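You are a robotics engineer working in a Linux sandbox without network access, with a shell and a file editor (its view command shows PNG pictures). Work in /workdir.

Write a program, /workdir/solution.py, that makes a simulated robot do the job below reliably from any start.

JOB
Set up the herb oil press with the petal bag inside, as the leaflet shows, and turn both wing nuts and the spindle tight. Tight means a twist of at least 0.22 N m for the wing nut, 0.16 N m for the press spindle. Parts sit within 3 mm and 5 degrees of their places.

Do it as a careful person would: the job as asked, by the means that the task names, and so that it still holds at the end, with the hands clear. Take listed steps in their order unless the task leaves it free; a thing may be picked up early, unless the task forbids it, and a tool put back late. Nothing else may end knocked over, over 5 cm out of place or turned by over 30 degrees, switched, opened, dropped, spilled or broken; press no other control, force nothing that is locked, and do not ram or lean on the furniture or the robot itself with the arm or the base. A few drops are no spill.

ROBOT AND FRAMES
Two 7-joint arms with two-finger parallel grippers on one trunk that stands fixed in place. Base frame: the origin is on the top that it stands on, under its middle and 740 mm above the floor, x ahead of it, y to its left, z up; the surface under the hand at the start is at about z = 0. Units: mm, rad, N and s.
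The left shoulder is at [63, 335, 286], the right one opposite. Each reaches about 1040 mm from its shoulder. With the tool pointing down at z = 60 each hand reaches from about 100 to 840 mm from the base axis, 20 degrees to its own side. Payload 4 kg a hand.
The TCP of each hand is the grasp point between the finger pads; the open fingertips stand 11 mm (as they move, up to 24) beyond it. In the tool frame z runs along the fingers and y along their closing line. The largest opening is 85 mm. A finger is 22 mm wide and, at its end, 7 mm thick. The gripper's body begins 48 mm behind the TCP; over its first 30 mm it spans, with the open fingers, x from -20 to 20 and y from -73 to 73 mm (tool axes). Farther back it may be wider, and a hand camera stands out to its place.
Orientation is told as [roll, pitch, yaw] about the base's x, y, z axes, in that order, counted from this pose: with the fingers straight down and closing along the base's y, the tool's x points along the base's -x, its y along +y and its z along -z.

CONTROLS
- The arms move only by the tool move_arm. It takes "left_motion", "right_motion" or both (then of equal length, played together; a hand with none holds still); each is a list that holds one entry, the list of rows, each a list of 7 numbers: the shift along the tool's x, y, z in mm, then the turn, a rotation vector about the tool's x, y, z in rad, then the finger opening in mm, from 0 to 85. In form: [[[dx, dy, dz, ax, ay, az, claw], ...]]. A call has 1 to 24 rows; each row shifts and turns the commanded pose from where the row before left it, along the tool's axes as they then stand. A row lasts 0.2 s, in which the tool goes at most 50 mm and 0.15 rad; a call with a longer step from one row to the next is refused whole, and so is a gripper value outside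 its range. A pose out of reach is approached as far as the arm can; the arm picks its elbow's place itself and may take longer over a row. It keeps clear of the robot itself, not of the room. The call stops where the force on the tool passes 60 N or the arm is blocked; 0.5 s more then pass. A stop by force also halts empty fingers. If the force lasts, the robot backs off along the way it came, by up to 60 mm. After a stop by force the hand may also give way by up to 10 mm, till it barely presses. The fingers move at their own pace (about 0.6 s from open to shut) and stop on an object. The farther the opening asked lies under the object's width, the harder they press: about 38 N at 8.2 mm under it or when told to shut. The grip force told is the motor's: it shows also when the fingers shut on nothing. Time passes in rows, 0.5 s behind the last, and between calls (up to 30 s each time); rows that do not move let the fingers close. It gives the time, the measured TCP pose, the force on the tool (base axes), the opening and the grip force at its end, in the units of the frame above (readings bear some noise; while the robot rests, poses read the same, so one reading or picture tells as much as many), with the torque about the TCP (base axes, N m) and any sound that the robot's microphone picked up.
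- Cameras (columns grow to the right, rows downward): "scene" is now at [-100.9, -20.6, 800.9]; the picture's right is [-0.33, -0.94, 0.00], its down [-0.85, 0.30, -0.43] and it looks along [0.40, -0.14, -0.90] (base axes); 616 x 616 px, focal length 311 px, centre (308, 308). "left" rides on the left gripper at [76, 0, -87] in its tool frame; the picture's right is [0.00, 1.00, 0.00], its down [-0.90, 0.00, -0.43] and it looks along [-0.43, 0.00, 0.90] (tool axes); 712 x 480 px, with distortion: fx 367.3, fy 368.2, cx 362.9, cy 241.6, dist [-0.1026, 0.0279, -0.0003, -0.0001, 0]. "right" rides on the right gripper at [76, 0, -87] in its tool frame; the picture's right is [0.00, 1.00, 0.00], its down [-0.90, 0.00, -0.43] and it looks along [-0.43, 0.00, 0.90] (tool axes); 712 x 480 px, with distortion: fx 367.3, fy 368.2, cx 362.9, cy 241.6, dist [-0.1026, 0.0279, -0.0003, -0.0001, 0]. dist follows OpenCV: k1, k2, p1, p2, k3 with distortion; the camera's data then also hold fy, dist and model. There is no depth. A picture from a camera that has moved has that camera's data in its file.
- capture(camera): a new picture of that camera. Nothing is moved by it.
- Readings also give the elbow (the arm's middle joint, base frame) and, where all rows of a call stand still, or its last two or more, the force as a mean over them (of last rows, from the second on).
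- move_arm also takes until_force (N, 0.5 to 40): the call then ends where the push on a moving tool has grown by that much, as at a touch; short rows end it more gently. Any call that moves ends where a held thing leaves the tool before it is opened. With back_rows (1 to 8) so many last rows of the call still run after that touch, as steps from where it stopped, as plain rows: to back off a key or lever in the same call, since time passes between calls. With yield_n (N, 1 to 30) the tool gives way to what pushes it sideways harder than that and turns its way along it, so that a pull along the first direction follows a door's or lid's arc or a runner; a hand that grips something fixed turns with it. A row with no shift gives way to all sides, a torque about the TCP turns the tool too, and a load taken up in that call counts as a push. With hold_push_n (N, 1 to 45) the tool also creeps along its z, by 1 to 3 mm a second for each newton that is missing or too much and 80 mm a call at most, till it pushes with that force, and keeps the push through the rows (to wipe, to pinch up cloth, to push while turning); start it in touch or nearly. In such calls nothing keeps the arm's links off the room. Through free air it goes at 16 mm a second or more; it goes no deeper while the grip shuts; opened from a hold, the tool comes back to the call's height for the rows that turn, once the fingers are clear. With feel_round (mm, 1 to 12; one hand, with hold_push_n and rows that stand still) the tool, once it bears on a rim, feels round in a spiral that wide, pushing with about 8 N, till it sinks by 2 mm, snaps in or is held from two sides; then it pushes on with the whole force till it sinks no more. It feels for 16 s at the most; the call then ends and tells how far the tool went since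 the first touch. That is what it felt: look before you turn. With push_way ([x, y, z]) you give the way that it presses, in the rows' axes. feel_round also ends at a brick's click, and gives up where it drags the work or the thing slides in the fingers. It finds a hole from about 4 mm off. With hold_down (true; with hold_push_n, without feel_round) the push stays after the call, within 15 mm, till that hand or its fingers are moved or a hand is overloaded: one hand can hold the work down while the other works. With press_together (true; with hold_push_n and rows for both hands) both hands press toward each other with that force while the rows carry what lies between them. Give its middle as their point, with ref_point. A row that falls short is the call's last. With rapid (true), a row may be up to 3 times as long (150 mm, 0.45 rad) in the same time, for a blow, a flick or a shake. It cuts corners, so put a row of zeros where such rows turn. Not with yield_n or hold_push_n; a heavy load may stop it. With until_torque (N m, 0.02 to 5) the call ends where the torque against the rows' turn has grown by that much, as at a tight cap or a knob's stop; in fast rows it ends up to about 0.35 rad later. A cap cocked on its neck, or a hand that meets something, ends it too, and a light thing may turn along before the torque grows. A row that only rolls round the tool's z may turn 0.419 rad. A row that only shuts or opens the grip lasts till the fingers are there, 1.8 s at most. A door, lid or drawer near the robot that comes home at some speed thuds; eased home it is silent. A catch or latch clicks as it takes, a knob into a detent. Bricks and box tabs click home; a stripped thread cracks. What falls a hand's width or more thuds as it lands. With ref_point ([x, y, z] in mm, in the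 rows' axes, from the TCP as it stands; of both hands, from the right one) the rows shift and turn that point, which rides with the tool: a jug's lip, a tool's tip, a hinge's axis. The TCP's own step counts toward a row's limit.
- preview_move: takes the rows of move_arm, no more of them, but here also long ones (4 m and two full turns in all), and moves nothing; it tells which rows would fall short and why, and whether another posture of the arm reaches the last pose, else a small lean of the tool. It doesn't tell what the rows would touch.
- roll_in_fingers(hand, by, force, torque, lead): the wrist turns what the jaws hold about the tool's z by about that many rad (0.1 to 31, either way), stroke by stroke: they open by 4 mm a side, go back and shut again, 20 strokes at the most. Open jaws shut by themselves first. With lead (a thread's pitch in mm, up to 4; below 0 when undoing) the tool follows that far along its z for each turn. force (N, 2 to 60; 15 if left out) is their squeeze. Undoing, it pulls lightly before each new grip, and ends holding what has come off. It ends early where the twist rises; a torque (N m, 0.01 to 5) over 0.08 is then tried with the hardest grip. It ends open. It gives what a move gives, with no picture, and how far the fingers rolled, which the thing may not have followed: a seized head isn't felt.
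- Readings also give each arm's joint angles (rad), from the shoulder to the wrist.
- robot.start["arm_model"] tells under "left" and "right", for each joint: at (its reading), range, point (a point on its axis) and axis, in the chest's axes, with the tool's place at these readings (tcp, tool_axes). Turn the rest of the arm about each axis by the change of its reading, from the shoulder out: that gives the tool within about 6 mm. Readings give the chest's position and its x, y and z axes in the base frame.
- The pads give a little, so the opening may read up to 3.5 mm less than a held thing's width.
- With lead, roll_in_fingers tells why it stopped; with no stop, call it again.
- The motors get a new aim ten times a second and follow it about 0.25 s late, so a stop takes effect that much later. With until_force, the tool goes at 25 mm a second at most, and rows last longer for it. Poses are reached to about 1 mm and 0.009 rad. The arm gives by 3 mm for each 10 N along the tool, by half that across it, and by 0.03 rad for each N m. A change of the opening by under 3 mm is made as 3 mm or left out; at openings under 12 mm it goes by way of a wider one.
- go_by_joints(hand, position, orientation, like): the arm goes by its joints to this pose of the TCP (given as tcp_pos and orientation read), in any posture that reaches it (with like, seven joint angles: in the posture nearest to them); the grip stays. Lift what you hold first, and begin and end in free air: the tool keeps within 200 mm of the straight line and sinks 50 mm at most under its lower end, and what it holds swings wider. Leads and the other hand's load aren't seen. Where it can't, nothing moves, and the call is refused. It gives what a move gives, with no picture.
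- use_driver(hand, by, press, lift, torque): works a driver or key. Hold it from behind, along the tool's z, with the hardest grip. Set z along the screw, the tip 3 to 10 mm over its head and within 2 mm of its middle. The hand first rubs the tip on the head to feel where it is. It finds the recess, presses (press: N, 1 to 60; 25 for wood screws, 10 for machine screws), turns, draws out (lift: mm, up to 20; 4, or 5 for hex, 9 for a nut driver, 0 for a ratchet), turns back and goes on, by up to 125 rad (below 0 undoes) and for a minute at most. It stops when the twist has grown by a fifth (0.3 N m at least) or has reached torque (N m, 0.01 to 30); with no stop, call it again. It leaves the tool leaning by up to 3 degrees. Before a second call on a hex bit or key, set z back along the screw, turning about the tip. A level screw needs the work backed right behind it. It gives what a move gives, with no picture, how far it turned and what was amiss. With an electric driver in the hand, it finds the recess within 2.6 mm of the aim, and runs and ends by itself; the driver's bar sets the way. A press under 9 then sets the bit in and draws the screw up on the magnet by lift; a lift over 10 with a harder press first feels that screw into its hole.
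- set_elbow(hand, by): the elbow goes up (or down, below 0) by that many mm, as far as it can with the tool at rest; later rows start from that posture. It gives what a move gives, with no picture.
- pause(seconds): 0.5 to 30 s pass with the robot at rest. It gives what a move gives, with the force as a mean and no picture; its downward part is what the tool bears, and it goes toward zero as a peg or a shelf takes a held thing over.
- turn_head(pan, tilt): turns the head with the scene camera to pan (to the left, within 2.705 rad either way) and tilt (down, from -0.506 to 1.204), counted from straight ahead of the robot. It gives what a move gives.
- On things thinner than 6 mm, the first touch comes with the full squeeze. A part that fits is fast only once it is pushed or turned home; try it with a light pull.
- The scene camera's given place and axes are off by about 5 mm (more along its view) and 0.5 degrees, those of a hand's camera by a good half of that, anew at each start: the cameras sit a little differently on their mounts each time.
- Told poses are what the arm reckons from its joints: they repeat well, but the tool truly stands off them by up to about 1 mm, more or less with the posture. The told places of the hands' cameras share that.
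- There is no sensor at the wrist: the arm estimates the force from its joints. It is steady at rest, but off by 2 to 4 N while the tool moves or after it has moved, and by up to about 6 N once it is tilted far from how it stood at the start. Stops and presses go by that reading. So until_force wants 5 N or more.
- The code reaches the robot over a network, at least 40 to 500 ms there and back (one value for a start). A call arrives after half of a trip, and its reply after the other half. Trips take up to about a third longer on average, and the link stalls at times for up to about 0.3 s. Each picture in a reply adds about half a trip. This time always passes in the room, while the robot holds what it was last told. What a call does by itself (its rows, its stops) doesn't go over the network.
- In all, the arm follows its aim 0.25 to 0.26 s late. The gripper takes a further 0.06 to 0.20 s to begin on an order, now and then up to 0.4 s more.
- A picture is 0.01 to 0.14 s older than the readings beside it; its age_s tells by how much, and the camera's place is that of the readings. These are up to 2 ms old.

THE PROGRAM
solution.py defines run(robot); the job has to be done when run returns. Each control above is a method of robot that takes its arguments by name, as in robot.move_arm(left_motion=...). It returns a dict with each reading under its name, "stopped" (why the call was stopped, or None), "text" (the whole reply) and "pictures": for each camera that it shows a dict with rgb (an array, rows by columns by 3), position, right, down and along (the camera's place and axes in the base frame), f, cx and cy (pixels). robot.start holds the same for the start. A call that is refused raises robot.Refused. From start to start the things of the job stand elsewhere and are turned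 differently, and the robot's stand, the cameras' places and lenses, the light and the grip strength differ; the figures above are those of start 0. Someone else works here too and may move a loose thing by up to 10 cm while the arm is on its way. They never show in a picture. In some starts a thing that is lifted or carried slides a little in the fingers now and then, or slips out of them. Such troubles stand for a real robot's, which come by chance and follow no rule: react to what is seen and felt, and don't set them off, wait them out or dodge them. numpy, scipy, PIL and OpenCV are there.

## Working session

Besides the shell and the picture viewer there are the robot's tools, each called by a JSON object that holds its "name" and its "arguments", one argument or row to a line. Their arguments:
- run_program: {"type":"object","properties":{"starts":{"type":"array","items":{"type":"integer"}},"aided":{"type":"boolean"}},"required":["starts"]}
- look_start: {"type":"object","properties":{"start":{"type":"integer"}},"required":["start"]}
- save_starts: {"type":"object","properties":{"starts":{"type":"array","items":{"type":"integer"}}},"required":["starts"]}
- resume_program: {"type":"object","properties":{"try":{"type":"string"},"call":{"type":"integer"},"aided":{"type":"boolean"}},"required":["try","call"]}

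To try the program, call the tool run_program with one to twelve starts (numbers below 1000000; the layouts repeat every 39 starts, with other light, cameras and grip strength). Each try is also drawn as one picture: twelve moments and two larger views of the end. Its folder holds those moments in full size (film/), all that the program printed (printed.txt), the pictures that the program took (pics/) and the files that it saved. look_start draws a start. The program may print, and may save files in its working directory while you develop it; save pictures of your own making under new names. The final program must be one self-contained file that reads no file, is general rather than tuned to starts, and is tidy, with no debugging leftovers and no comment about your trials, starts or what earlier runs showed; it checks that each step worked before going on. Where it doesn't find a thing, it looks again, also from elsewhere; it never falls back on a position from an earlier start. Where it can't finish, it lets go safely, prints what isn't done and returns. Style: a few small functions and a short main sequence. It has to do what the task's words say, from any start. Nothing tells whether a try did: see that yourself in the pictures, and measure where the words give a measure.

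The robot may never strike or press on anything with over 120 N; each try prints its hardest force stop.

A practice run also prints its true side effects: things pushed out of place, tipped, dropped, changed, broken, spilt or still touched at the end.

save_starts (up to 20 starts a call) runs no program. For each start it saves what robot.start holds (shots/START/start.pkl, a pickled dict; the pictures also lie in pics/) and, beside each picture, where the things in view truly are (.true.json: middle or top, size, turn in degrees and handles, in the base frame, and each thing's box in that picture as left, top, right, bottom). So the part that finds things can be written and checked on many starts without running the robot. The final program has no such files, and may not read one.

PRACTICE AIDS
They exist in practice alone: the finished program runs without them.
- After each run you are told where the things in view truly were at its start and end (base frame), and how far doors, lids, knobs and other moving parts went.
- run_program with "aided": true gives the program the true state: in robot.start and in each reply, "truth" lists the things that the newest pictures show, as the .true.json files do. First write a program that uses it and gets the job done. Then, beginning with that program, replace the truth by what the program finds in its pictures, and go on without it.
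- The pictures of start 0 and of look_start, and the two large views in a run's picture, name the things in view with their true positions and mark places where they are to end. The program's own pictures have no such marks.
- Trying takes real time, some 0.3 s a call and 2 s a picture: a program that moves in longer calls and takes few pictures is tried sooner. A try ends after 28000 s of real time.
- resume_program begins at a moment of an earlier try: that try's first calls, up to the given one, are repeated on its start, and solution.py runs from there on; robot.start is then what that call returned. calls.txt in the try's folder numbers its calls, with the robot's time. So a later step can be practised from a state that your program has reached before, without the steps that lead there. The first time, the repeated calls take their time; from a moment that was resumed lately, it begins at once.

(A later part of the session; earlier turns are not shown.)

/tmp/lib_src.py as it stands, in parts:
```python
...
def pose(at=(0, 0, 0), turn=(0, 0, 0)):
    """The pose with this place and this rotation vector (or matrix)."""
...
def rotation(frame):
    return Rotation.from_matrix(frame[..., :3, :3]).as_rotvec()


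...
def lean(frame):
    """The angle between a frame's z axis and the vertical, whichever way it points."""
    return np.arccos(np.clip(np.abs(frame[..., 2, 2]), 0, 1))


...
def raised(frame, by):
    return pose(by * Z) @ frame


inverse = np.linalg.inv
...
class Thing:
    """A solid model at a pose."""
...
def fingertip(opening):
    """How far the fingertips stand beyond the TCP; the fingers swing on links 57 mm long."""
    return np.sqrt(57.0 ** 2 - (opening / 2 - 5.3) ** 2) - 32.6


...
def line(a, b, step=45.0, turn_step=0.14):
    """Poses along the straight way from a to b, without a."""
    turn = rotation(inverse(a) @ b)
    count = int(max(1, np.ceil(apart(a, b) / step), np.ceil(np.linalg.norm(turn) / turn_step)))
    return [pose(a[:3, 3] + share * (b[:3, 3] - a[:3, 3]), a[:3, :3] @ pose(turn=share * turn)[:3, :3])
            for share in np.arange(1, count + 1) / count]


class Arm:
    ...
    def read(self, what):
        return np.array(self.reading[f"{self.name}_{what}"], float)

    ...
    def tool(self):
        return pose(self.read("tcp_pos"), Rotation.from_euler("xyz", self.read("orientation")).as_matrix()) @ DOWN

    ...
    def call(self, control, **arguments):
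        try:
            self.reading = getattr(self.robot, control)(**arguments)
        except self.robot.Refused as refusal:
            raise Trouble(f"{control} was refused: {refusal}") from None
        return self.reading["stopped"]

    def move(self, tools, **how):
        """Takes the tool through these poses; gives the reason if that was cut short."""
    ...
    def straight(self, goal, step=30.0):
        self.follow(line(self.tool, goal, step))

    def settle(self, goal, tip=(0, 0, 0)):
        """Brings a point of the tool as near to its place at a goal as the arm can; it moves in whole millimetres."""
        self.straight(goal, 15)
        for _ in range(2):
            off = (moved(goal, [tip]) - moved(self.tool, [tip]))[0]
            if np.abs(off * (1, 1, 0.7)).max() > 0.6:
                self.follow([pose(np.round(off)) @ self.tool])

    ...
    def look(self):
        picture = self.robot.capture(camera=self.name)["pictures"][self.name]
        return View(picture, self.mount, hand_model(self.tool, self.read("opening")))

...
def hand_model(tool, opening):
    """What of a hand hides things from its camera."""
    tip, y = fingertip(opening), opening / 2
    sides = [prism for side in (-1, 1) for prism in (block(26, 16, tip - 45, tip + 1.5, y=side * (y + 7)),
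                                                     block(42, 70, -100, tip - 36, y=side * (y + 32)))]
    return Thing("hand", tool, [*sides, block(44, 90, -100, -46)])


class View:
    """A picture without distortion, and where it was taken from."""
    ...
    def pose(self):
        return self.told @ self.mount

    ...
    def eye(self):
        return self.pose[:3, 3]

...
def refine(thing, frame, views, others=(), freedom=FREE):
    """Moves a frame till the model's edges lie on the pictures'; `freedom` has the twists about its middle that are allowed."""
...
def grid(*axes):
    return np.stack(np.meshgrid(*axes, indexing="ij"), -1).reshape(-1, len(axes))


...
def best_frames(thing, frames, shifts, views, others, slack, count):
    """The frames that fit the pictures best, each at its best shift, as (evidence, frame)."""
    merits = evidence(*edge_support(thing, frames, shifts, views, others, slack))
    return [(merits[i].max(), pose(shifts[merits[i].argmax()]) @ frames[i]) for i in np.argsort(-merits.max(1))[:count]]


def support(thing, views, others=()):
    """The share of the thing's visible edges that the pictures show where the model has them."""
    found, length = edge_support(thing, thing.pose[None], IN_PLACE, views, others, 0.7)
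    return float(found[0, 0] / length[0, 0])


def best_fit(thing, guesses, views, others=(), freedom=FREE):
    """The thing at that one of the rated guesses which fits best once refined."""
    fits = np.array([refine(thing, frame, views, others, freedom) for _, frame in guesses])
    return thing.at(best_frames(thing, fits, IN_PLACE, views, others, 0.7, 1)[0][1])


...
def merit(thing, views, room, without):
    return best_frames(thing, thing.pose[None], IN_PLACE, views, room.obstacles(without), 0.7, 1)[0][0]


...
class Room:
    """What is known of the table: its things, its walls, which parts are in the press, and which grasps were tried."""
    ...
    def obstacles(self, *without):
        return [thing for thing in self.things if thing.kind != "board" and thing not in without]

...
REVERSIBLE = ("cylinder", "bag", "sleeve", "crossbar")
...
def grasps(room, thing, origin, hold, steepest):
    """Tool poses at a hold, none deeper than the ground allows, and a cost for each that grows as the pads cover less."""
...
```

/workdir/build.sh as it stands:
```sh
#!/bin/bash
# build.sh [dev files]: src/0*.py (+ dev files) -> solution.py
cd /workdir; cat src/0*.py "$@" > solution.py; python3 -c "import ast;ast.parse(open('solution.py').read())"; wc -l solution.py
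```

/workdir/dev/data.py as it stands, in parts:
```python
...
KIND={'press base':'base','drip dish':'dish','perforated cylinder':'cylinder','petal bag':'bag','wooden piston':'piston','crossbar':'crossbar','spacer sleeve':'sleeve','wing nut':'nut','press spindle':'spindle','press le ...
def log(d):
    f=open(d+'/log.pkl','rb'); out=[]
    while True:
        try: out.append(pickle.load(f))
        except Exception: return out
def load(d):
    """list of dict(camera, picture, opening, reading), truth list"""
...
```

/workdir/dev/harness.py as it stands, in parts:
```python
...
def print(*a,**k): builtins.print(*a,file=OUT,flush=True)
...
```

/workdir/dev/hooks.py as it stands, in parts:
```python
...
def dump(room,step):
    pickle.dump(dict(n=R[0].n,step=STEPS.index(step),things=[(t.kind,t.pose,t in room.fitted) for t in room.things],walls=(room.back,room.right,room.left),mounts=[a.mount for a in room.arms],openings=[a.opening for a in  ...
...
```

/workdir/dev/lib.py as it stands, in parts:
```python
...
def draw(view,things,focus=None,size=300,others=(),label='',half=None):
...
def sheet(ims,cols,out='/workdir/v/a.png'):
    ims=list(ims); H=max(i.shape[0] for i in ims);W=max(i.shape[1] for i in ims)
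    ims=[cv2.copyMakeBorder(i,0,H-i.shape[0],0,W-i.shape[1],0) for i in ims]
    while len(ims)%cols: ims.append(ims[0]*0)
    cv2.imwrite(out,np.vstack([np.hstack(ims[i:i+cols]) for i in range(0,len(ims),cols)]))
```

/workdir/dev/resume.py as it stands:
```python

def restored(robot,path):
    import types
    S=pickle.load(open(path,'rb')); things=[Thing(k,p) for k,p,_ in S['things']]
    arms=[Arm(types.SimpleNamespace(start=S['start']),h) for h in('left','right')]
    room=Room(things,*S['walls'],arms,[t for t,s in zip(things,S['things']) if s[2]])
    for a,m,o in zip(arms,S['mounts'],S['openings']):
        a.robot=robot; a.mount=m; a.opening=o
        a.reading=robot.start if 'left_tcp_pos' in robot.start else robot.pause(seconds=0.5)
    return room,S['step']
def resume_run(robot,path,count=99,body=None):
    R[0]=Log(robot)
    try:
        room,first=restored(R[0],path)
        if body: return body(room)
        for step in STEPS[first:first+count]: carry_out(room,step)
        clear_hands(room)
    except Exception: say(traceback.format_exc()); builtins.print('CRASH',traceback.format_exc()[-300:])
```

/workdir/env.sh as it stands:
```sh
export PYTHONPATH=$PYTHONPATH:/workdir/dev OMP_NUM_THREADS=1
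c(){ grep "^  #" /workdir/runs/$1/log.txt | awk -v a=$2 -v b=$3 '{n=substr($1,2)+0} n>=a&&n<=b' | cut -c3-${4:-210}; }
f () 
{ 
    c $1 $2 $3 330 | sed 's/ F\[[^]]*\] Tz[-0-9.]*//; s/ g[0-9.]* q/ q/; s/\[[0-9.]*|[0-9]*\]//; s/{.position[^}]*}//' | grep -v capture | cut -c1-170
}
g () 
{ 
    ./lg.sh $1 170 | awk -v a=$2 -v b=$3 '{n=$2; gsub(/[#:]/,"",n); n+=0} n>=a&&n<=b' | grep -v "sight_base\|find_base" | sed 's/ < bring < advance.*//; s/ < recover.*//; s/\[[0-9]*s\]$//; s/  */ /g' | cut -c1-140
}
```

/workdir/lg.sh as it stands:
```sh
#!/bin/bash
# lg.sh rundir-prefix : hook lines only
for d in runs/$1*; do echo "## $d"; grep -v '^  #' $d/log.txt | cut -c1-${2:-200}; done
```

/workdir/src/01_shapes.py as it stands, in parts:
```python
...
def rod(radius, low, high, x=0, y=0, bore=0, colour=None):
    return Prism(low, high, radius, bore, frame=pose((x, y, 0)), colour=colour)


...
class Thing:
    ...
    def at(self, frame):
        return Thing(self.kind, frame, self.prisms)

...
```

```bash
cd /workdir && . ./env.sh && g 030_start65 225 420 | cut -c1-120 | head -40; g 030_start69 215 300 | cut -c1-120; cat /tmp/rr1.txt /tmp/rr2.txt
```

```text
check_grasp #226 [ 239. -119. 173.] err[ 0.3 0.3 -0.3] t0/0 sup 0.85 
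lower #231 calls 11 off [-0.2 0.2 -0.4] F[-0.2 2.1 1.1] [ 239. -119. 86.] err[ 0.9 0.4 -0.4] t0/0 
confirm #234 [ 238. -119. 86.] err[ 0.4 -0.4 0.1] t0/0 local [ 0.6 -0.5 0. ] 
carry_out #234 ==== sleeve done t=484.8 real=601 
next_move #234 sleeve fit 7 right w18/34 tilt 15>15 to [239. 21. 61.] 
inspect #239 sleeve [ 247. -372. 34.] err[ 0.8 -0.5 -0.3] t0/0 moved 0.8 sup 0.93 
next_move #239 sleeve fit 5 right w18/34 tilt 15>15 to [239. 21. 61.] 
pick #247 op 17.6 [ 247. -372. 79.] err[ 0.8 0.6 -0.6] t0/0 
check_grasp #249 [240. 19. 195.] err[-0.3 -1.4 -0.3] t0/0 sup 0.82 SLID [ 1.6 -0. -0.5] [ 0. -0. 0.] 
check_grasp #259 [241. 20. 172.] err[-0.1 -0.8 -0.8] t0/0 sup 0.85 
check_grasp #269 [240. 21. 173.] err[-0. -1.2 -0.7] t0/1 sup 0.85 
check_grasp #280 [235. 19. 172.] err[ 0.2 -0.9 -0.1] t1/0 sup 0.84 
check_grasp #286 [240. 18. 173.] err[-0.4 -1.2 -0.4] t0/1 sup 0.83 
check_grasp #292 [239. 22. 173.] err[-0.1 -1. -0.2] t0/0 sup 0.88 
check_grasp #298 [240. 20. 173.] err[-0.7 -0.7 -0.1] t0/0 sup 0.85 
check_grasp #305 [236. 19. 174.] err[-0.6 0.4 0.6] t0/0 sup 0.86 
check_grasp #311 [237. 22. 172.] err[-0.4 -0.8 -0.7] t0/0 sup 0.86 
check_grasp #317 [241. 19. 173.] err[-0.2 -1.2 -0.1] t0/0 sup 0.84 
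check_grasp #323 [242. 22. 173.] err[-0.3 -0.6 -0.2] t0/0 sup 0.83 
check_grasp #331 [235. 20. 172.] err[ 0.3 -1.2 -0.6] t0/0 sup 0.86 
check_grasp #337 [239. 17. 173.] err[ 0.1 -1. 0. ] t0/0 sup 0.81 
check_grasp #345 [239. 24. 173.] err[-0.4 -0.8 -0.4] t1/0 sup 0.82 
check_grasp #351 [242. 20. 173.] err[-0.6 -1.3 -0.1] t0/0 sup 0.76 
TROUBLE #351: the sleeve does not go in @ lower < put_in
check_grasp #356 [ 481. -424. 52.] err[-0.9 -0.5 -1. ] t0/0 sup 0.94 
lower #360 calls 4 off [ 0.3 -0.7 -0.4] F[0.1 0.2 5.4] [ 480. -425. 24.] err[-0.7 -0.8 -0.6] t0/0 
put_aside #362 
look_again #389 cro[ 340 -449 20] nut[ 277 -333 18] spi[ 441 -340 21] sle[ 480 -425 24] nut[ 410 -371 16] 
next_move #389 sleeve fit 7 right w18/34 tilt 0>0 to [239. 21. 61.] 
inspect #394 sleeve [ 482. -425. 25.] err[ 1.1 -0.6 0. ] t0/0 moved 1.9 sup 0.91 
next_move #394 sleeve fit 6 right w18/34 tilt 0>0 to [239. 21. 61.] 
pick #404 op 17.6 [ 483. -425. 70.] err[ 0.8 -1.2 -0. ] t0/0 
check_grasp #406 [237. 21. 195.] err[1.4 0.9 0.3] t1/1 sup 0.83 
check_grasp #416 [239. 21. 172.] err[ 1.1 0.5 -0.6] t0/1 sup 0.84 
check_grasp #217 [ 321. -157. 173.] err[-0.3 -1.2 -0.2] t0/0 sup 0.88 
check_grasp #223 [ 325. -160. 173.] err[ 0.1 -1.2 -0.3] t0/1 sup 0.89 
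check_grasp #231 [ 324. -152. 172.] err[ 0.2 -1.3 0.4] t0/1 sup 0.88 
check_grasp #238 [ 329. -158. 172.] err[ 0. -1.5 -0.5] t0/1 sup 0.82 
TROUBLE #238: the sleeve does not go in @ lower < put_in
check_grasp #244 [ 480. -537. 55.] err[-1.5 0.1 -0.1] t0/1 sup 0.90 
lower #248 calls 4 off [ 0.5 -0.6 0.2] F[-3. 1.1 0.3] [ 481. -539. 25.] err[-1.5 -0.6 0. ] t0/1 
put_aside #250 
look_again #277 cro[ 330 -545 17] nut[ 371 -322 19] nut[ 187 -427 21] spi[ 320 -406 25] sle[ 302 -278 9] sle[ 481 -539 2
next_move #277 sleeve fit 7 right w18/34 tilt 0>0 to [ 325. -158. 60.] 
inspect #281 sleeve [ 481. -537. 25.] err[-0.6 -0.2 -0.1] t0/0 moved 1.7 sup 0.92 
next_move #281 sleeve fit 6 right w18/34 tilt 0>0 to [ 325. -158. 60.] 
pick #291 op 17.6 [ 481. -537. 70.] err[-0.7 -0.4 -0.7] t0/0 
check_grasp #293 [ 323. -158. 194.] err[-0.7 -0.6 -0.3] t0/0 sup 0.89 
check_grasp #299 [ 325. -158. 174.] err[-1.1 -0.6 -1.2] t0/0 sup 0.91 
runs/030_start72 37 698/700 set_elbow 698 700
runs/030_start59 9 312/564 move_arm 312 564
The press is set up; both wing nuts and the spindle are tight.
runs/030_start65 51 end 1240 1241
```

```bash
cd /workdir && . ./env.sh && cat > /tmp/t20.py <<'EOF'
from lib import *
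import glob
for d in sorted(glob.glob('/workdir/runs/02[2-9]*')+glob.glob('/workdir/runs/030*')):
    L=log(d); last=None; rel=None; out=[]
    for n,(name,k,r) in enumerate(L):
        if name=='capture' and r.get('truth') and last is not None and k['camera']!='scene':
            h=k['camera']; T=r['truth']; b=[t for t in T if t['name']=='press base']; rel=None
            p=np.array(last[h+'_tcp_pos'])
            s=[t for t in T if t['name']=='spacer sleeve' and np.linalg.norm(np.array(t['centre'])-p)<45 and t['centre'][2]>160]
            if s and b:
                b=b[0]; y=np.radians(b['yaw']); posts=[np.array(b['centre'][:2])+sg*70*np.array([np.cos(y+a),np.sin(y+a)]) for sg in(1,-1) for a in (0,np.pi/2)]
                post=min(posts,key=lambda q:np.linalg.norm(q-s[0]['centre'][:2])); rel=(h,np.array(s[0]['centre'])-p-np.r_[post,25],s[0]['tilt']); first=True
        elif 'left_tcp_pos' in r:
            if rel and name=='move_arm' and k.get('until_force')==6 and len(k[rel[0]+'_motion'][0])>9:
                e=np.array(r[rel[0]+'_tcp_pos'])+rel[1]; e0=np.array(last[rel[0]+'_tcp_pos'])+rel[1]
                if first and np.hypot(*e0[:2])<6: out.append(f'{np.hypot(*e0[:2]):.1f}>{np.hypot(*e[:2]):.1f}@{e[2]:.0f}t{rel[2]:.0f}')
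                first=False
            last=r
    print(d[14:],' '.join(out))
EOF
python3 /tmp/t20.py
```

```text
022_start22 1.2>0.7@139t0 0.6>0.1@124t0 2.6>2.7@139t0 0.6>0.5@61t0
022_start23 0.6>0.4@124t1 0.8>0.1@124t0 1.2>0.4@124t180 0.4>0.7@61t179
022_start27 
022_start4 1.6>1.5@124t180 0.3>0.8@60t180 1.5>1.0@61t180
023_start10 
023_start11 
023_start13 
023_start15 
023_start17 
023_start20 
023_start24 
023_start25 
023_start26 
023_start7 
023_start8 
024_start28 
024_start29 
024_start30 
024_start31 
024_start32 
024_start33 
024_start34 
024_start36 
024_start37 
024_start38 
025_start22 
026_start22 
027_start27 
028_start27 
029_start27 
030_start46 1.1>1.3@139t0 0.9>0.6@89t0 1.5>1.2@60t0
030_start47 0.6>0.4@125t0
030_start50 0.2>0.5@61t1 0.4>0.5@61t180
030_start56 1.7>1.3@61t0 1.0>0.8@60t1
030_start59 1.0>0.5@60t0 0.7>0.6@124t0
030_start65 0.8>0.8@139t0 1.1>1.1@61t0 1.9>0.6@125t0 1.2>1.4@125t0 1.4>0.6@125t1 2.5>4.0@139t0 2.1>1.5@139t1 3.5>2.5@140t0 3.6>2.4@139t0 1.0>0.8@139t0 4.6>4.2@140t0 3.1>4.1@139t0 2.6>3.2@139t0 4.6>4.4@140t0 3.6>3.4@139t0 5.9>5.3@139t0 1.7>0.9@124t1 1.1>0.9@125t1 2.8>2.9@140t0 3.3>2.1@139t0 1.4>2.4@140t0 2.1>2.0@140t0 3.3>1.2@125t0
030_start69 0.8>0.8@140t0 1.7>2.0@140t0 2.6>1.8@140t0 1.5>1.0@124t1 3.1>3.4@140t0 2.7>3.3@140t1 1.6>1.0@140t1 3.3>3.1@140t0 2.2>2.6@140t0 3.7>3.4@140t0 4.1>4.7@140t0 3.4>2.6@140t0 5.4>5.3@140t1 3.7>3.8@139t1 1.1>0.9@139t0 1.4>0.8@126t0 1.3>0.9@61t179
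030_start72 1.1>0.9@61t0 1.5>1.0@124t0
```

```bash
cd /workdir && . ./env.sh && cat > /tmp/t21.py <<'EOF'
from lib import *
import glob
for d in sorted(glob.glob('/workdir/runs/02[2-9]*')+glob.glob('/workdir/runs/030*')):
    L=log(d); last=None; rel=None; out=[]
    for n,(name,k,r) in enumerate(L):
        if name=='capture' and r.get('truth') and last is not None and k['camera']!='scene':
            if len(out)>1: print(d[14:],n,' '.join(out))
            out=[]
            h=k['camera']; T=r['truth']; b=[t for t in T if t['name']=='press base']; rel=None
            p=np.array(last[h+'_tcp_pos'])
            s=[t for t in T if t['name']=='spacer sleeve' and np.linalg.norm(np.array(t['centre'])-p)<45 and t['centre'][2]>160]
            if s and b:
                b=b[0]; y=np.radians(b['yaw']); posts=[np.array(b['centre'][:2])+sg*70*np.array([np.cos(y+a),np.sin(y+a)]) for sg in(1,-1) for a in (0,np.pi/2)]
                post=min(posts,key=lambda q:np.linalg.norm(q-s[0]['centre'][:2])); rel=(h,np.array(s[0]['centre'])-p-np.r_[post,25],s[0]['tilt']); first=True
        elif 'left_tcp_pos' in r:
            if rel and name=='move_arm' and k.get('until_force')==6 and len(k[rel[0]+'_motion'][0])>9:
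                e=np.array(r[rel[0]+'_tcp_pos'])+rel[1]; F=r[rel[0]+'_force']
                if e[2]<135: out.append(f'({e[0]:.1f},{e[1]:.1f})@{e[2]:.0f}F{F[0]:.0f},{F[1]:.0f},{F[2]:.0f}')
            last=r
EOF
python3 /tmp/t21.py; cat /tmp/rr1.txt /tmp/rr2.txt
```

```text
022_start22 161 (-0.1,-0.1)@124F1,-1,2 (-0.1,-0.1)@124F0,-2,-1 (-0.3,0.1)@84F1,-1,0
022_start23 208 (-0.1,-0.4)@124F1,1,1 (0.0,-0.4)@124F1,1,1 (0.1,-0.4)@124F2,1,1
022_start23 216 (-0.1,-0.1)@124F0,0,-1 (-1.2,-1.0)@60F1,2,0
022_start23 301 (0.3,-0.2)@124F0,1,2 (0.3,-0.2)@124F0,1,2 (0.3,-0.2)@124F-0,1,1
022_start4 235 (1.4,-0.6)@124F-2,-0,2 (1.4,-0.6)@124F-2,-1,2 (1.3,-0.6)@124F-2,-1,1
030_start47 154 (0.0,-0.4)@125F1,0,3 (-0.4,0.1)@61F2,-1,2
030_start59 264 (0.3,-0.5)@124F-1,0,-1 (-0.5,-0.1)@60F1,0,-0
030_start65 259 (0.5,0.3)@125F-0,1,1 (0.5,0.2)@125F-0,2,1 (0.7,-0.9)@125F-0,4,1 (1.1,-0.4)@125F-2,3,1 (1.0,0.1)@124F-2,2,1
030_start65 269 (0.8,-1.2)@125F-1,0,0 (1.1,-1.1)@125F-1,0,0 (0.6,-1.2)@125F0,1,1 (1.2,-1.0)@125F-0,-1,1 (0.9,-0.8)@125F-1,-0,1
030_start65 280 (-0.6,0.1)@125F2,1,2 (-1.0,-0.2)@125F4,2,1 (-0.4,-0.4)@125F4,3,-1 (-0.8,0.1)@125F4,2,-1 (-0.8,-0.1)@125F3,1,-0
030_start65 416 (-0.9,-0.2)@124F-1,0,0 (-0.7,-0.8)@124F-1,1,0 (-0.5,-1.3)@124F-1,4,-1 (-0.6,-0.8)@124F0,2,-0 (-0.2,-0.9)@124F0,3,1
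030_start65 426 (0.1,-0.9)@125F2,0,-0 (-0.4,-0.9)@125F3,1,-1 (-0.4,-1.0)@125F3,2,-2 (0.0,-0.7)@125F2,0,-0 (0.0,-1.0)@125F2,2,0
030_start65 462 (0.3,-1.2)@125F1,1,1 (-0.2,-1.0)@126F3,3,-1 (-0.2,-1.4)@126F1,1,0 (0.2,-0.8)@61F1,3,1
030_start69 174 (-0.5,-0.8)@124F-1,-1,-0 (-0.6,-1.1)@125F-0,-1,0 (-0.1,-1.3)@125F-1,2,1 (-0.6,-1.1)@125F0,-1,1 (0.3,-1.2)@125F-1,-1,1
030_start69 308 (0.7,-0.4)@126F-2,-1,3 (0.5,-0.0)@125F-0,-1,2 (0.4,-1.7)@61F-1,2,3
030_start72 175 (0.8,-0.6)@124F1,1,2 (-0.4,-0.7)@60F0,1,1
runs/030_start72 37 698/700 set_elbow 698 700
runs/030_start59 9 312/564 move_arm 312 564
The press is set up; both wing nuts and the spindle are tight.
runs/030_start65 51 end 1240 1241
```

```bash
cd /workdir && . ./env.sh && cat > /tmp/r1.py <<'EOF'
def body(room):
    arm=room.arms[1]; arm.opening=8.0
    T0=arm.tool; top=pose((238.3,25.8,191),T0[:3,:3])
    down=lambda: (-arm.tool[2,:3]).tolist()
    def feel(r,n):
        arm.call('move_arm',right_motion=[[[0,0,0,0,0,0,8.0]]*3],hold_push_n=n,feel_round=r,push_way=down()); say('   ',arm.reading['text'][:260].replace('\n',' '))
    def circle(r,d):
        p=raised(arm.tool,-d)
        arm.move([p,*[pose((r*min(1,i/3)*np.cos(i*.8),r*min(1,i/3)*np.sin(i*.8),0))@p for i in range(1,12)],p])
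    def hard():
        pass
    rng=np.random.default_rng(0); methods=[('feel2',lambda: feel(2,8)),('circle',lambda: circle(2,2.5)),('hard',hard)]; k=0
    for trial in range(22):
        o=np.r_[rng.uniform(-1,1,2),0]
        arm.straight(pose((*arm.tool[:2,3],191),T0[:3,:3]),10); arm.settle(pose(o)@top)
        goal=raised(pose(o)@top,-45); arm.move(line(arm.tool,goal,5),until_force=6); z=arm.tool[2,3]
        if 168<z<175:
            name,m=methods[k%3]; k+=1; n=R[0].n; m(); z1=arm.tool[2,3]; F=arm.read('force')
            if z1>150: arm.move(line(arm.tool,pose((*arm.tool[:2,3],146),T0[:3,:3]),5),until_force=14 if name=='hard' else 6)
            say('trial',trial,o,name,f'#{n} {z:.0f} > {z1:.0f} F{F} > {arm.tool[:3,3]}')
        else: say('trial',trial,o,f'{z:.0f}')
    arm.look()
def run(robot): resume_run(robot,'/workdir/runs/030_start65/state_0234.pkl',body=body)
EOF
ls runs/030_start65/state_02*; ./build.sh dev/hooks.py dev/resume.py /tmp/r1.py; sed -n 250,254p runs/030_start65/calls.txt | cut -c1-150
```

```text
runs/030_start65/state_0205.pkl
runs/030_start65/state_0234.pkl
1807 solution.py
250 518.3 s move_arm
251 521.3 s move_arm
252 522.3 s move_arm
253 524.3 s move_arm
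254 525.6 s move_arm
```

{"name": "resume_program", "arguments": {
  "try": "030_start65",
  "call": 252,
  "aided": true
}}

```text
start 65: the program ran to its end; ended at 679 s after 88 calls; force stops 0; side effects: press sleeve0 is still touched; picture: runs/031_start65/film.png
truly, at the start (base frame, mm): press base middle [238.0, -48.0, 70.0], turned -90.0 degrees; drip dish middle [199.0, 197.0, 22.0], turned -89.0 degrees; perforated cylinder middle [207.0, 297.0, 41.0], turned -89.0 degrees; petal bag middle [424.0, 354.0, 23.0], turned -81.0 degrees; wooden piston middle [340.0, 209.0, 32.0], turned -40.0 degrees; crossbar middle [339.0, -448.0, 20.0], turned -28.0 degrees; spacer sleeve middle [246.0, -371.0, 34.0], turned 8.0 degrees; spacer sleeve middle [351.0, -366.0, 34.0], turned -107.0 degrees; wing nut middle [276.0, -332.0, 18.0], turned 173.0 degrees; wing nut middle [408.0, -369.0, 18.0], turned 172.0 degrees; press spindle middle [441.0, -339.0, 20.0], turned -43.0 degrees; press leaflet middle [534.0, -36.0, 133.0], turned -90.0 degrees; dish board middle [258.0, 238.0, 5.0], turned -89.0 degrees; screw board middle [273.0, -328.0, 19.0], turned -90.0 degrees
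truly, at the end (base frame, mm): press base middle [238.0, -48.0, 70.0], turned -90.0 degrees; drip dish middle [238.0, -48.0, 25.0], turned -122.0 degrees; perforated cylinder middle [238.0, -47.0, 48.0], turned -88.0 degrees; petal bag middle [239.0, -49.0, 40.0], turned -61.0 degrees; wooden piston middle [239.0, -46.0, 81.0], turned -73.0 degrees; crossbar middle [339.0, -448.0, 20.0], turned -28.0 degrees; spacer sleeve middle [238.0, 21.0, 124.0], turned 71.0 degrees; spacer sleeve middle [238.0, -119.0, 86.0], turned -47.0 degrees; wing nut middle [276.0, -332.0, 18.0], turned 173.0 degrees; wing nut middle [409.0, -369.0, 18.0], turned 172.0 degrees; press spindle middle [441.0, -339.0, 20.0], turned -43.0 degrees; dish board middle [258.0, 238.0, 5.0], turned -89.0 degrees; press leaflet middle [534.0, -36.0, 133.0], turned -90.0 degrees; screw board middle [273.0, -328.0, 19.0], turned -90.0 degrees; desk fan plug middle [636.0, 660.0, 290.0], turned -90.0 degrees
```

```bash
cd /workdir && . ./env.sh && ./lg.sh 031 260; cat /tmp/rr1.txt /tmp/rr2.txt
```

```text
## runs/031_start65
trial 0 [ 0.3 -0.5  0. ] 146
trial 1 [-0.9 -1.   0. ] 186
    time_s: 546.2 left_tcp_pos: [462.0, 332.2, 451.6] left_orientation: [-0.005, 0.004, 3.135] left_force: [0.9, -0.9, 0.5] left_mean force: [0.89, -0.8, 0.52] left_torque: [0.13, 0.23, 0.06] left_opening: 29.6 left_grasp_force: 0.0 left_joint angles: [0.492, 
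trial 2 [0.6 0.8 0. ] feel2 #11 171 > 107 F[0.  1.4 0. ] > [238.2  25.7 107.1]
trial 3 [0.2 0.5 0. ] 146
trial 4 [0.1 0.9 0. ] 146
trial 5 [ 0.6 -1.   0. ] 146
trial 6 [ 0.7 -0.9  0. ] 156
trial 7 [ 0.5 -0.6  0. ] 145
trial 8 [0.7 0.1 0. ] 146
trial 9 [-0.4 -0.2  0. ] 146
trial 10 [-0.9 -0.8  0. ] 147
trial 11 [0.3 0.3 0. ] circle #45 171 > 169 F[ 1.9 -0.8  0. ] > [238.4  26.3 145.5]
trial 12 [ 0.2 -0.2  0. ] 146
trial 13 [1. 1. 0.] hard #53 171 > 171 F[1.7 0.7 2.3] > [239.2  26.7 171.1]
trial 14 [0.4 0.3 0. ] 147
trial 15 [ 0.4 -0.2  0. ] 146
    time_s: 642.8 left_tcp_pos: [462.0, 332.2, 451.6] left_orientation: [-0.005, 0.004, 3.135] left_force: [0.8, -0.8, 0.7] left_mean force: [0.76, -0.85, 0.66] left_torque: [0.12, 0.2, 0.07] left_opening: 29.6 left_grasp_force: 0.0 left_joint angles: [0.492, 
trial 16 [-0.7  0.4  0. ] feel2 #65 171 > 107 F[ 0.9  1.6 -1.2] > [237.8  26.1 106.8]
trial 17 [ 0.1 -0.4  0. ] 146
trial 18 [-0.   0.8  0. ] 146
trial 19 [ 0.9 -0.3  0. ] circle #76 171 > 169 F[-0.9  0.3 -0.7] > [238.8  25.7 145.8]
trial 20 [ 0.1 -0.4  0. ] hard #83 171 > 171 F[-1.6  0.6  2.5] > [238.2  25.2 171. ]
trial 21 [ 0.2 -0.3  0. ] 146
runs/030_start72 37 698/700 set_elbow 698 700
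runs/030_start59 9 312/564 move_arm 312 564
The press is set up; both wing nuts and the spindle are tight.
runs/030_start56 21 end 634 635
The press is set up; both wing nuts and the spindle are tight.
runs/030_start46 15 end 445 446
The press is set up; both wing nuts and the spindle are tight.
runs/030_start65 51 end 1240 1241
The press is set up; both wing nuts and the spindle are tight.
runs/030_start50 19 end 719 720
The press is set up; both wing nuts and the spindle are tight.
runs/030_start69 34 end 639 640
runs/030_start47 5 199/306 move_arm 199 306
```

```bash
cd /workdir && . ./env.sh
cat > dev/grasps.py <<'EOF'
from lib import *
import pickle
from data import KIND
def records():
    for f in sorted(glob.glob('/workdir/runs/*/grasps.pkl')):
        for r in pickle.load(open(f,'rb')):
            r['name']=f.split('/')[-2][9:]+f"#{r['n']}"; yield r
def setup(r):
    v=View(dict(r['picture'],rgb=cv2.imread(r['file'] if r['file'][0]=='/' else '/workdir/'+r['file'])[...,::-1].copy()),r['mount'],hand_model(r['tool'],r['read']))
    thing=Thing(r['kind'],r['tool']@inverse(r['grasp'])); room=Room([Thing(k,p) for k,p in r['others']]+[thing],640,-600,600)
    tr=[t for t in r['truth'] or [] if KIND.get(t['name'])==r['kind']]
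    t=min(tr,key=lambda t:np.linalg.norm(thing.middle-t['centre'])) if tr else None
    return v,thing,room,t
def err(th,t,tool):
    if t is None: return np.zeros(3),0
    a=np.degrees(np.arccos(np.clip(th.pose[2,2],-1,1))); b=t['tilt']
    if th.kind in REVERSIBLE and abs(a-b)>abs(180-a-b): b=180-b
    return (th.middle-t['centre'])@tool[:3,:3],a-b
EOF
cat > /tmp/t22.py <<'EOF'
from grasps import *
out=[]
for r in list(records())[int(sys.argv[1])::2]:
    if r['read']<r['opening']-4: continue
    view,thing,room,t=setup(r); tool=r['tool']; others=room.obstacles(thing); pads=tool@pose((fingertip(r['opening'])-10)*Z)
    slides = grid(np.arange(-12, 13, 1.5), [0], np.arange(-6, 25, 1.5)) @ tool[:3, :3].T
    freedom = np.array([(*tool[:3, 0], 0, 0, 0), (*tool[:3, 2], 0, 0, 0), (0, 0, 0, *tool[:3, 1])])
    fits=[thing]
    for tilts, twists in (([0], freedom[:2]), (np.linspace(-1.1, 1.1, 23), freedom)):
        turns = np.array([pads @ pose(turn=tilt * Y) @ inverse(pads) @ thing.pose for tilt in tilts])
        fits.append(best_fit(thing, [(0, thing.pose), *best_frames(thing, turns, slides, [view], others, 1, 4)], [view], others, twists))
    out.append((r['name'],r['kind'],r['by'],np.degrees(lean(tool)),[(merit(f,[view],room,thing),support(f,[view],others),*err(f,t,tool),np.degrees(rotation(inverse(thing.pose)@f.pose)@(thing.pose[:3,:3].T@tool[:3,1]))) for f in fits]))
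pickle.dump(out,open(f'/tmp/cg{sys.argv[1]}.pkl','wb'))
EOF
(python3 /tmp/t22.py 0 & python3 /tmp/t22.py 1; wait); cat > /tmp/t23.py <<'EOF'
import pickle,numpy as np
np.set_printoptions(precision=0,suppress=True)
o=sorted(pickle.load(open('/tmp/cg0.pkl','rb'))+pickle.load(open('/tmp/cg1.pkl','rb')),key=lambda r:(r[1],r[0][:2],int(r[0][3:])))
print(len(o))
for name,kind,by,ln,F in o:
    k,s,t=[f[0] for f in F]
    if max(s,t)>max(k/.75,0) or np.linalg.norm(F[0][2])>2.5 or abs(F[0][3])>3:
        print(name,kind[:3],by[:3],f'L{ln:.0f}',' | '.join(f'{m:.0f}/{su:.2f} e{e[0]:.0f},{e[2]:.0f} t{dt:.0f}' for m,su,e,dt,_ in F),f'turn{F[2][4]:.0f}')
EOF
python3 /tmp/t23.py
```

```text
191
50#185 bag put L8 38/0.55 e-0,1 t-1 | 53/0.62 e-0,2 t-1 | 52/0.62 e-0,2 t-1 turn0
65#98 bag set L52 43/0.51 e1,0 t-1 | 48/0.53 e-0,-0 t-1 | 57/0.55 e3,0 t25 turn26
65#120 bag put L15 27/0.51 e2,-3 t-14 | 34/0.55 e1,-1 t-14 | 58/0.62 e0,1 t-1 turn-13
50#303 cro put L8 49/0.48 e2,-0 t0 | 118/0.66 e0,-5 t0 | 116/0.66 e0,-5 t1 turn-1
56#269 cro low L7 51/0.49 e-1,-0 t1 | 57/0.54 e1,-7 t1 | 85/0.62 e2,-4 t2 turn2
56#276 cro low L9 91/0.64 e2,-3 t0 | 90/0.64 e1,-4 t0 | 114/0.71 e2,-2 t1 turn1
56#282 cro low L9 90/0.64 e2,-4 t0 | 111/0.71 e1,-3 t0 | 134/0.77 e1,-2 t1 turn1
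65#475 cro put L1 -32/0.24 e2,-0 t-1 | 27/0.46 e3,-9 t-1 | 29/0.46 e3,-8 t0 turn1
65#479 cro low L0 -23/0.26 e3,-9 t-1 | 138/0.76 e-1,-3 t-1 | 137/0.80 e-1,-4 t1 turn-2
50#57 dis set L7 127/0.69 e-1,-1 t-1 | 180/0.81 e-0,1 t-1 | 179/0.82 e-1,0 t-0 turn-1
50#106 dis put L0 69/0.53 e3,-0 t0 | 179/0.81 e0,1 t0 | 180/0.83 e-0,0 t2 turn-1
56#57 dis put L0 22/0.41 e1,-11 t-4 | 143/0.69 e1,-3 t-4 | 144/0.69 e1,-3 t-3 turn-1
59#58 dis put L0 56/0.50 e-3,-0 t0 | 140/0.71 e-0,-2 t0 | 147/0.73 e-0,-2 t1 turn-1
65#56 dis put L15 28/0.42 e1,0 t-1 | 133/0.69 e-0,-1 t-1 | 125/0.68 e-2,-3 t3 turn-4
50#531 nut set L9 -10/0.23 e-1,-1 t1 | 6/0.43 e-14,20 t1 | 20/0.49 e13,-4 t1 turn41
50#536 nut set L9 20/0.49 e13,-5 t1 | 23/0.51 e17,-13 t1 | 23/0.51 e17,-13 t1 turn0
56#498 nut set L8 -17/0.23 e-1,-5 t-2 | 66/0.83 e-1,2 t-2 | 64/0.82 e-1,1 t1 turn-3
65#1015 nut set L41 -9/0.28 e2,11 t66 | 8/0.40 e21,-4 t66 | 26/0.52 e2,-5 t20 turn62
72#404 nut set L23 2/0.37 e1,-1 t0 | 8/0.43 e2,-2 t0 | 9/0.44 e5,-7 t0 turn2
65#194 pis put L0 12/0.43 e-0,-10 t-1 | 66/0.73 e1,-2 t-1 | 52/0.54 e21,2 t35 turn36
50#257 sle set L60 21/0.60 e-1,2 t-1 | 40/0.86 e-2,2 t-1 | 40/0.86 e-2,2 t-1 turn0
56#170 sle put L30 40/0.90 e0,-1 t-2 | 44/0.92 e-1,1 t-2 | 60/0.84 e-5,6 t10 turn12
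56#176 sle set L42 60/0.88 e-4,5 t-14 | 56/0.87 e-4,8 t-14 | 69/0.83 e-3,9 t8 turn22
59#201 sle put L22 23/0.69 e1,1 t0 | 31/0.79 e-3,6 t0 | 41/0.88 e-5,8 t8 turn8
59#206 sle set L30 41/0.89 e-6,7 t-8 | 42/0.89 e-5,8 t-8 | 42/0.89 e-5,8 t-8 turn0
65#249 sle put L15 24/0.67 e0,0 t0 | 34/0.82 e-1,1 t0 | 33/0.81 e-1,1 t1 turn1
65#337 sle low L15 33/0.81 e-1,0 t0 | 32/0.78 e4,-5 t0 | 45/0.80 e1,-1 t53 turn53
65#452 sle low L0 25/0.70 e1,1 t0 | 35/0.85 e-0,1 t0 | 37/0.86 e-1,3 t1 turn1
46#403 spi set L67 102/0.68 e2,2 t-2 | 108/0.70 e1,2 t-2 | 117/0.69 e1,3 t4 turn-6
46#423 spi put L0 47/0.54 e0,4 t-1 | 114/0.82 e-0,1 t-1 | 111/0.80 e-0,1 t1 turn-1
50#697 spi put L0 74/0.67 e-2,3 t-1 | 98/0.76 e-0,-0 t-1 | 97/0.76 e-1,0 t-0 turn-1
56#590 spi set L30 60/0.57 e2,1 t-1 | 93/0.68 e2,-1 t-1 | 91/0.67 e2,-1 t-1 turn-1
56#610 spi put L0 28/0.47 e-0,4 t-1 | 89/0.74 e-1,1 t-1 | 89/0.74 e-2,2 t1 turn-2
65#595 spi set L11 53/0.64 e-1,1 t-4 | 70/0.74 e-3,4 t-4 | 80/0.79 e-3,1 t-2 turn-1
65#847 spi set L3 31/0.49 e-4,1 t-0 | 68/0.66 e-1,0 t-0 | 71/0.67 e-2,1 t-1 turn1
65#868 spi set L3 39/0.53 e-2,1 t2 | 65/0.66 e-1,-2 t2 | 79/0.71 e-1,1 t-1 turn4
65#892 spi set L3 -1/0.33 e2,1 t3 | 10/0.50 e-10,1 t3 | 30/0.74 e-8,-3 t-31 turn-34
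65#897 spi set L41 13/0.60 e-8,-0 t-41 | 25/0.69 e-0,7 t-41 | 39/0.73 e-13,17 t5 turn46
65#901 spi set L11 49/0.77 e-11,21 t8 | 36/0.64 e-15,30 t8 | 51/0.77 e-1,26 t45 turn36
65#1134 spi set L45 62/0.69 e-1,1 t-2 | 81/0.81 e-3,3 t-2 | 97/0.83 e9,10 t21 turn23
65#1138 spi low L45 85/0.77 e-5,2 t0 | 88/0.79 e-3,1 t0 | 86/0.79 e-5,-1 t4 turn-4
65#1144 spi low L47 87/0.79 e-5,3 t0 | 88/0.79 e-4,2 t0 | 93/0.81 e9,11 t23 turn24
65#1148 spi low L47 86/0.78 e-6,3 t-1 | 86/0.78 e-4,1 t-1 | 96/0.83 e8,11 t24 turn25
65#1156 spi low L45 82/0.75 e-5,2 t1 | 86/0.78 e-3,0 t1 | 95/0.81 e10,10 t23 turn26
65#1167 spi set L47 87/0.79 e-5,3 t-1 | 90/0.80 e-3,0 t-1 | 103/0.83 e6,11 t20 turn22
65#1216 spi put L0 53/0.57 e0,3 t-2 | 80/0.69 e-0,1 t-2 | 80/0.69 e-0,1 t-1 turn-1
69#595 spi set L37 85/0.68 e0,2 t-2 | 106/0.75 e3,-3 t-2 | 115/0.79 e1,0 t1 turn-3
69#616 spi put L0 100/0.78 e-1,3 t0 | 105/0.80 e0,1 t0 | 103/0.79 e-0,1 t1 turn-1
72#532 spi set L68 95/0.65 e-0,2 t-1 | 100/0.67 e1,1 t-1 | 102/0.64 e-0,5 t6 turn-7
72#538 spi set L60 52/0.52 e3,1 t-7 | 55/0.52 e6,-5 t-7 | 62/0.55 e2,1 t-1 turn6
72#545 spi low L60 130/0.74 e3,-0 t-7 | 117/0.70 e3,-0 t-7 | 114/0.72 e3,-1 t-4 turn3
72#551 spi low L60 126/0.72 e3,0 t-8 | 102/0.65 e5,-4 t-8 | 112/0.71 e3,-1 t-5 turn3
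72#557 spi low L60 107/0.68 e3,1 t-8 | 105/0.66 e5,-5 t-8 | 113/0.68 e1,2 t-8 turn0
72#564 spi low L60 109/0.69 e3,1 t-9 | 120/0.69 e5,-4 t-9 | 123/0.70 e2,1 t-8 turn1
72#570 spi low L60 112/0.69 e2,2 t-9 | 111/0.68 e5,-4 t-9 | 117/0.73 e2,0 t-3 turn6
72#578 spi low L60 107/0.67 e3,1 t-9 | 109/0.67 e5,-4 t-9 | 108/0.70 e3,-1 t-5 turn5
72#584 spi low L60 98/0.65 e2,1 t-9 | 98/0.64 e5,-5 t-9 | 97/0.66 e4,-2 t-4 turn5
72#590 spi low L60 112/0.69 e2,1 t-10 | 117/0.69 e4,-3 t-10 | 113/0.71 e2,-1 t-5 turn5
72#597 spi low L60 113/0.69 e2,2 t-11 | 119/0.69 e5,-3 t-11 | 113/0.72 e3,-1 t-5 turn6
72#603 spi low L60 102/0.66 e2,2 t-11 | 118/0.69 e4,-3 t-11 | 113/0.72 e3,-1 t-5 turn6
72#609 spi low L60 102/0.66 e2,2 t-12 | 110/0.67 e4,-3 t-12 | 107/0.70 e2,-1 t-5 turn7
72#617 spi low L60 103/0.66 e2,2 t-13 | 112/0.67 e4,-3 t-13 | 114/0.72 e3,-0 t-4 turn8
72#624 spi low L60 90/0.62 e2,2 t-12 | 107/0.66 e5,-3 t-12 | 108/0.70 e3,0 t-2 turn10
72#630 spi low L60 101/0.65 e2,3 t-14 | 109/0.67 e4,-3 t-14 | 109/0.70 e3,0 t-5 turn9
72#633 spi set L60 96/0.63 e1,2 t-14 | 110/0.67 e4,-3 t-14 | 117/0.72 e2,1 t-3 turn11
72#640 spi low L60 73/0.56 e1,3 t-15 | 81/0.58 e4,-3 t-15 | 95/0.65 e2,1 t-3 turn12
72#646 spi low L60 95/0.63 e1,3 t-15 | 113/0.68 e4,-2 t-15 | 119/0.73 e3,1 t-4 turn11
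72#652 spi low L60 81/0.59 e1,3 t-18 | 94/0.62 e3,-2 t-18 | 111/0.70 e6,-6 t4 turn22
72#658 spi low L60 76/0.57 e0,4 t-19 | 88/0.60 e3,-0 t-19 | 122/0.74 e3,2 t-3 turn16
72#664 spi low L60 82/0.59 e-1,4 t-20 | 90/0.61 e2,-0 t-20 | 119/0.73 e2,1 t-2 turn18
```

```bash
cd /workdir && . ./env.sh && cat > /tmp/t24.py <<'EOF'
from grasps import *
ims=[]
for r in records():
    if r['name'] in sys.argv[1:]:
        v,th,room,t=setup(r); print(r['name'],r['width'],r['read'],err(th,t,r['tool']),t and t['tilt'],np.degrees(lean(th.pose)))
        ims.append(draw(v,[th],th,330,room.obstacles(th),r['name'],half=170))
sheet(ims,3)
EOF
python3 /tmp/t24.py 65#892 50#531 72#404 65#475 56#269 65#1015
```

```text
50#531 18 12.0 (array([-1.27, -3.38, -1.21]), np.float64(0.8868178279218313)) 89 89.88681782792183
56#269 30 30.0 (array([-1.07, -0.08, -0.31]), np.float64(0.5147440353127399)) 0 0.5147440353127399
65#475 30 30.0 (array([ 1.58, -0.72, -0.36]), np.float64(-0.6738477499733619)) 1 0.3261522500266381
65#892 12 11.6 (array([1.86, 0.37, 1.  ]), np.float64(2.7106855138685546)) 69 71.71068551386855
65#1015 18 17.9 (array([ 2.42,  0.43, 11.3 ]), np.float64(65.9610329889691)) 44 70.0389670110309
72#404 18 12.4 (array([ 0.96, -4.5 , -0.6 ]), np.float64(0.10513991852559457)) 90 89.8948600814744
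```

View /workdir/v/a.png

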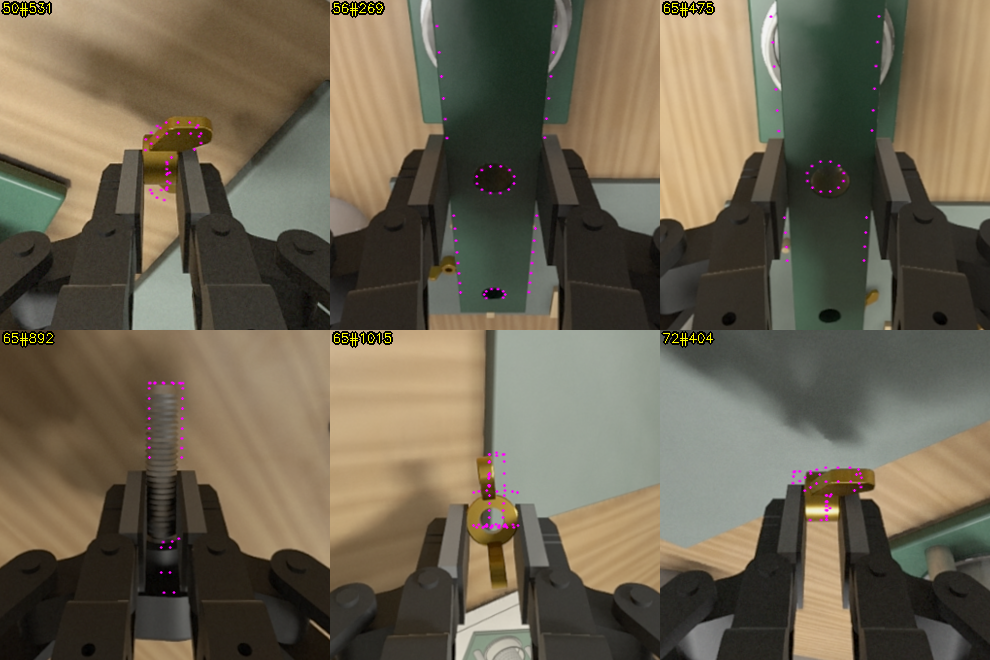

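```bash
cd /workdir && . ./env.sh && sed -n 155,186p src/01_shapes.py; cat > /tmp/t25.py <<'EOF'
from grasps import *
R=[r for r in records() if r['kind']=='spindle' and r['read']>r['opening']-4]
R=R[::2]; res=[]
for r in R:
    v,th,room,t=setup(r); e,dt=err(th,t,r['tool'])
    if abs(dt)>3 or np.linalg.norm(e)>5: continue
    row=[]
    for rad in (4.7,5,5.3,5.6,6):
        x=Thing('spindle',th.pose,[rod(rad,0,56),*th.prisms[1:]]); x=x.at(refine(x,x.pose,[v],room.obstacles(th),np.eye(6)[:3])); x=Thing('spindle',x.pose,[rod(rad,0,56),*th.prisms[1:]])
        row.append(support(x,[v],room.obstacles(th)))
    res.append(row); print(r['name'],r['width'],np.round(row,2))
print(np.mean(res,0))
EOF
python3 /tmp/t25.py | tail -12
```

```text
def upright(outline, thickness, yaw=0.0, colour=None):
    """An outline in the x-z plane, drawn out along y."""
    return Prism(-thickness / 2, thickness / 2, outline=outline, colour=colour,
                 frame=pose(turn=yaw * Z) @ pose(turn=np.pi / 2 * X))


POST_X, POST_TOP, SHOULDER_TOP, BOARD_TOP, HOLDER_TOP = 70, 140, 61, 9, 28
HOLDER = pose((85, 40, BOARD_TOP))
WING = [(7, 1.3), (20.6, 9.2), (20.6, 20.6), (17.8, 22.4), (13.6, 22.4), (7, 11.2)]
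SHAPES = {
    "base": [block(179.8, 119.6, 0, 10.3, colour="green"), rod(50.7, 10.3, 16, bore=45.9),
             *(rod(radius, low, high, x) for x in (-POST_X, POST_X)
               for radius, low, high in ((9, 10.3, SHOULDER_TOP), (3.95, SHOULDER_TOP, 137), (3, 137, POST_TOP)))],
    "dish": [rod(45, 0, 26, bore=42, colour="white"), rod(42, 0, 3.5, colour="white"), rod(23, 3.5, 10, colour="white")],
    "cylinder": [rod(28.9, 0, 63.8, bore=25.9, colour="dark")],
    "bag": [rod(22, 4.5, 31.5, colour="yellow"), rod(18.5, 0.5, 35.5, colour="yellow")],
    "piston": [rod(22.5, 0, 2.5), rod(25, 2.5, 10, colour="brown"), rod(10, 10, 46, colour="brown")],
    "sleeve": [rod(8.9, 0, 49.7, bore=4.2, colour="dark")],
    "crossbar": [block(171.9, 29.8, 0, 13.9, colour="green"), rod(6.4, 0, 13.9),
                 *(rod(4.6, 0, 13.9, x) for x in (-POST_X, POST_X))],
    "nut": [rod(8.7, 0, 11.6, bore=3.9, colour="yellow"), *(upright(WING, 4.6, yaw, "yellow") for yaw in (0, np.pi))],
    "spindle": [rod(5.8, 0, 56), rod(10, 56, 65.5, colour="dark"), rod(21.9, 65.5, 81, colour="dark")],
    "board": [block(270, 240, 0, BOARD_TOP, colour="board")],
    "holder": [rod(16, 0, HOLDER_TOP, bore=6.8)],
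    "pegs": [*(rod(3.5, BOARD_TOP, 23, x, 75) for x in (-75, 0)),
             *(block(10, 60, BOARD_TOP, 17, x, -80) for x in (-40, 40))],
    "column": [rod(55, 0, 330)],
    "idle arm": [rod(75, 250, 770, 45), block(400, 110, 640, 830, 200), rod(85, 430, 830, 410)],
    "leaflet": [upright([(-96.5, 0), (96.5, 0), (0, 265)], 420)],
}


46#403 45 [0.67 0.73 0.71 0.71 0.72]
50#677 45 [0.78 0.82 0.83 0.82 0.81]
56#590 45 [0.62 0.64 0.67 0.68 0.68]
65#868 45 [0.74 0.75 0.79 0.78 0.72]
65#1134 45 [0.78 0.78 0.78 0.78 0.78]
65#1216 45 [0.75 0.75 0.74 0.74 0.74]
69#616 45 [0.77 0.78 0.78 0.77 0.77]
[0.73 0.75 0.76 0.76 0.74]
```

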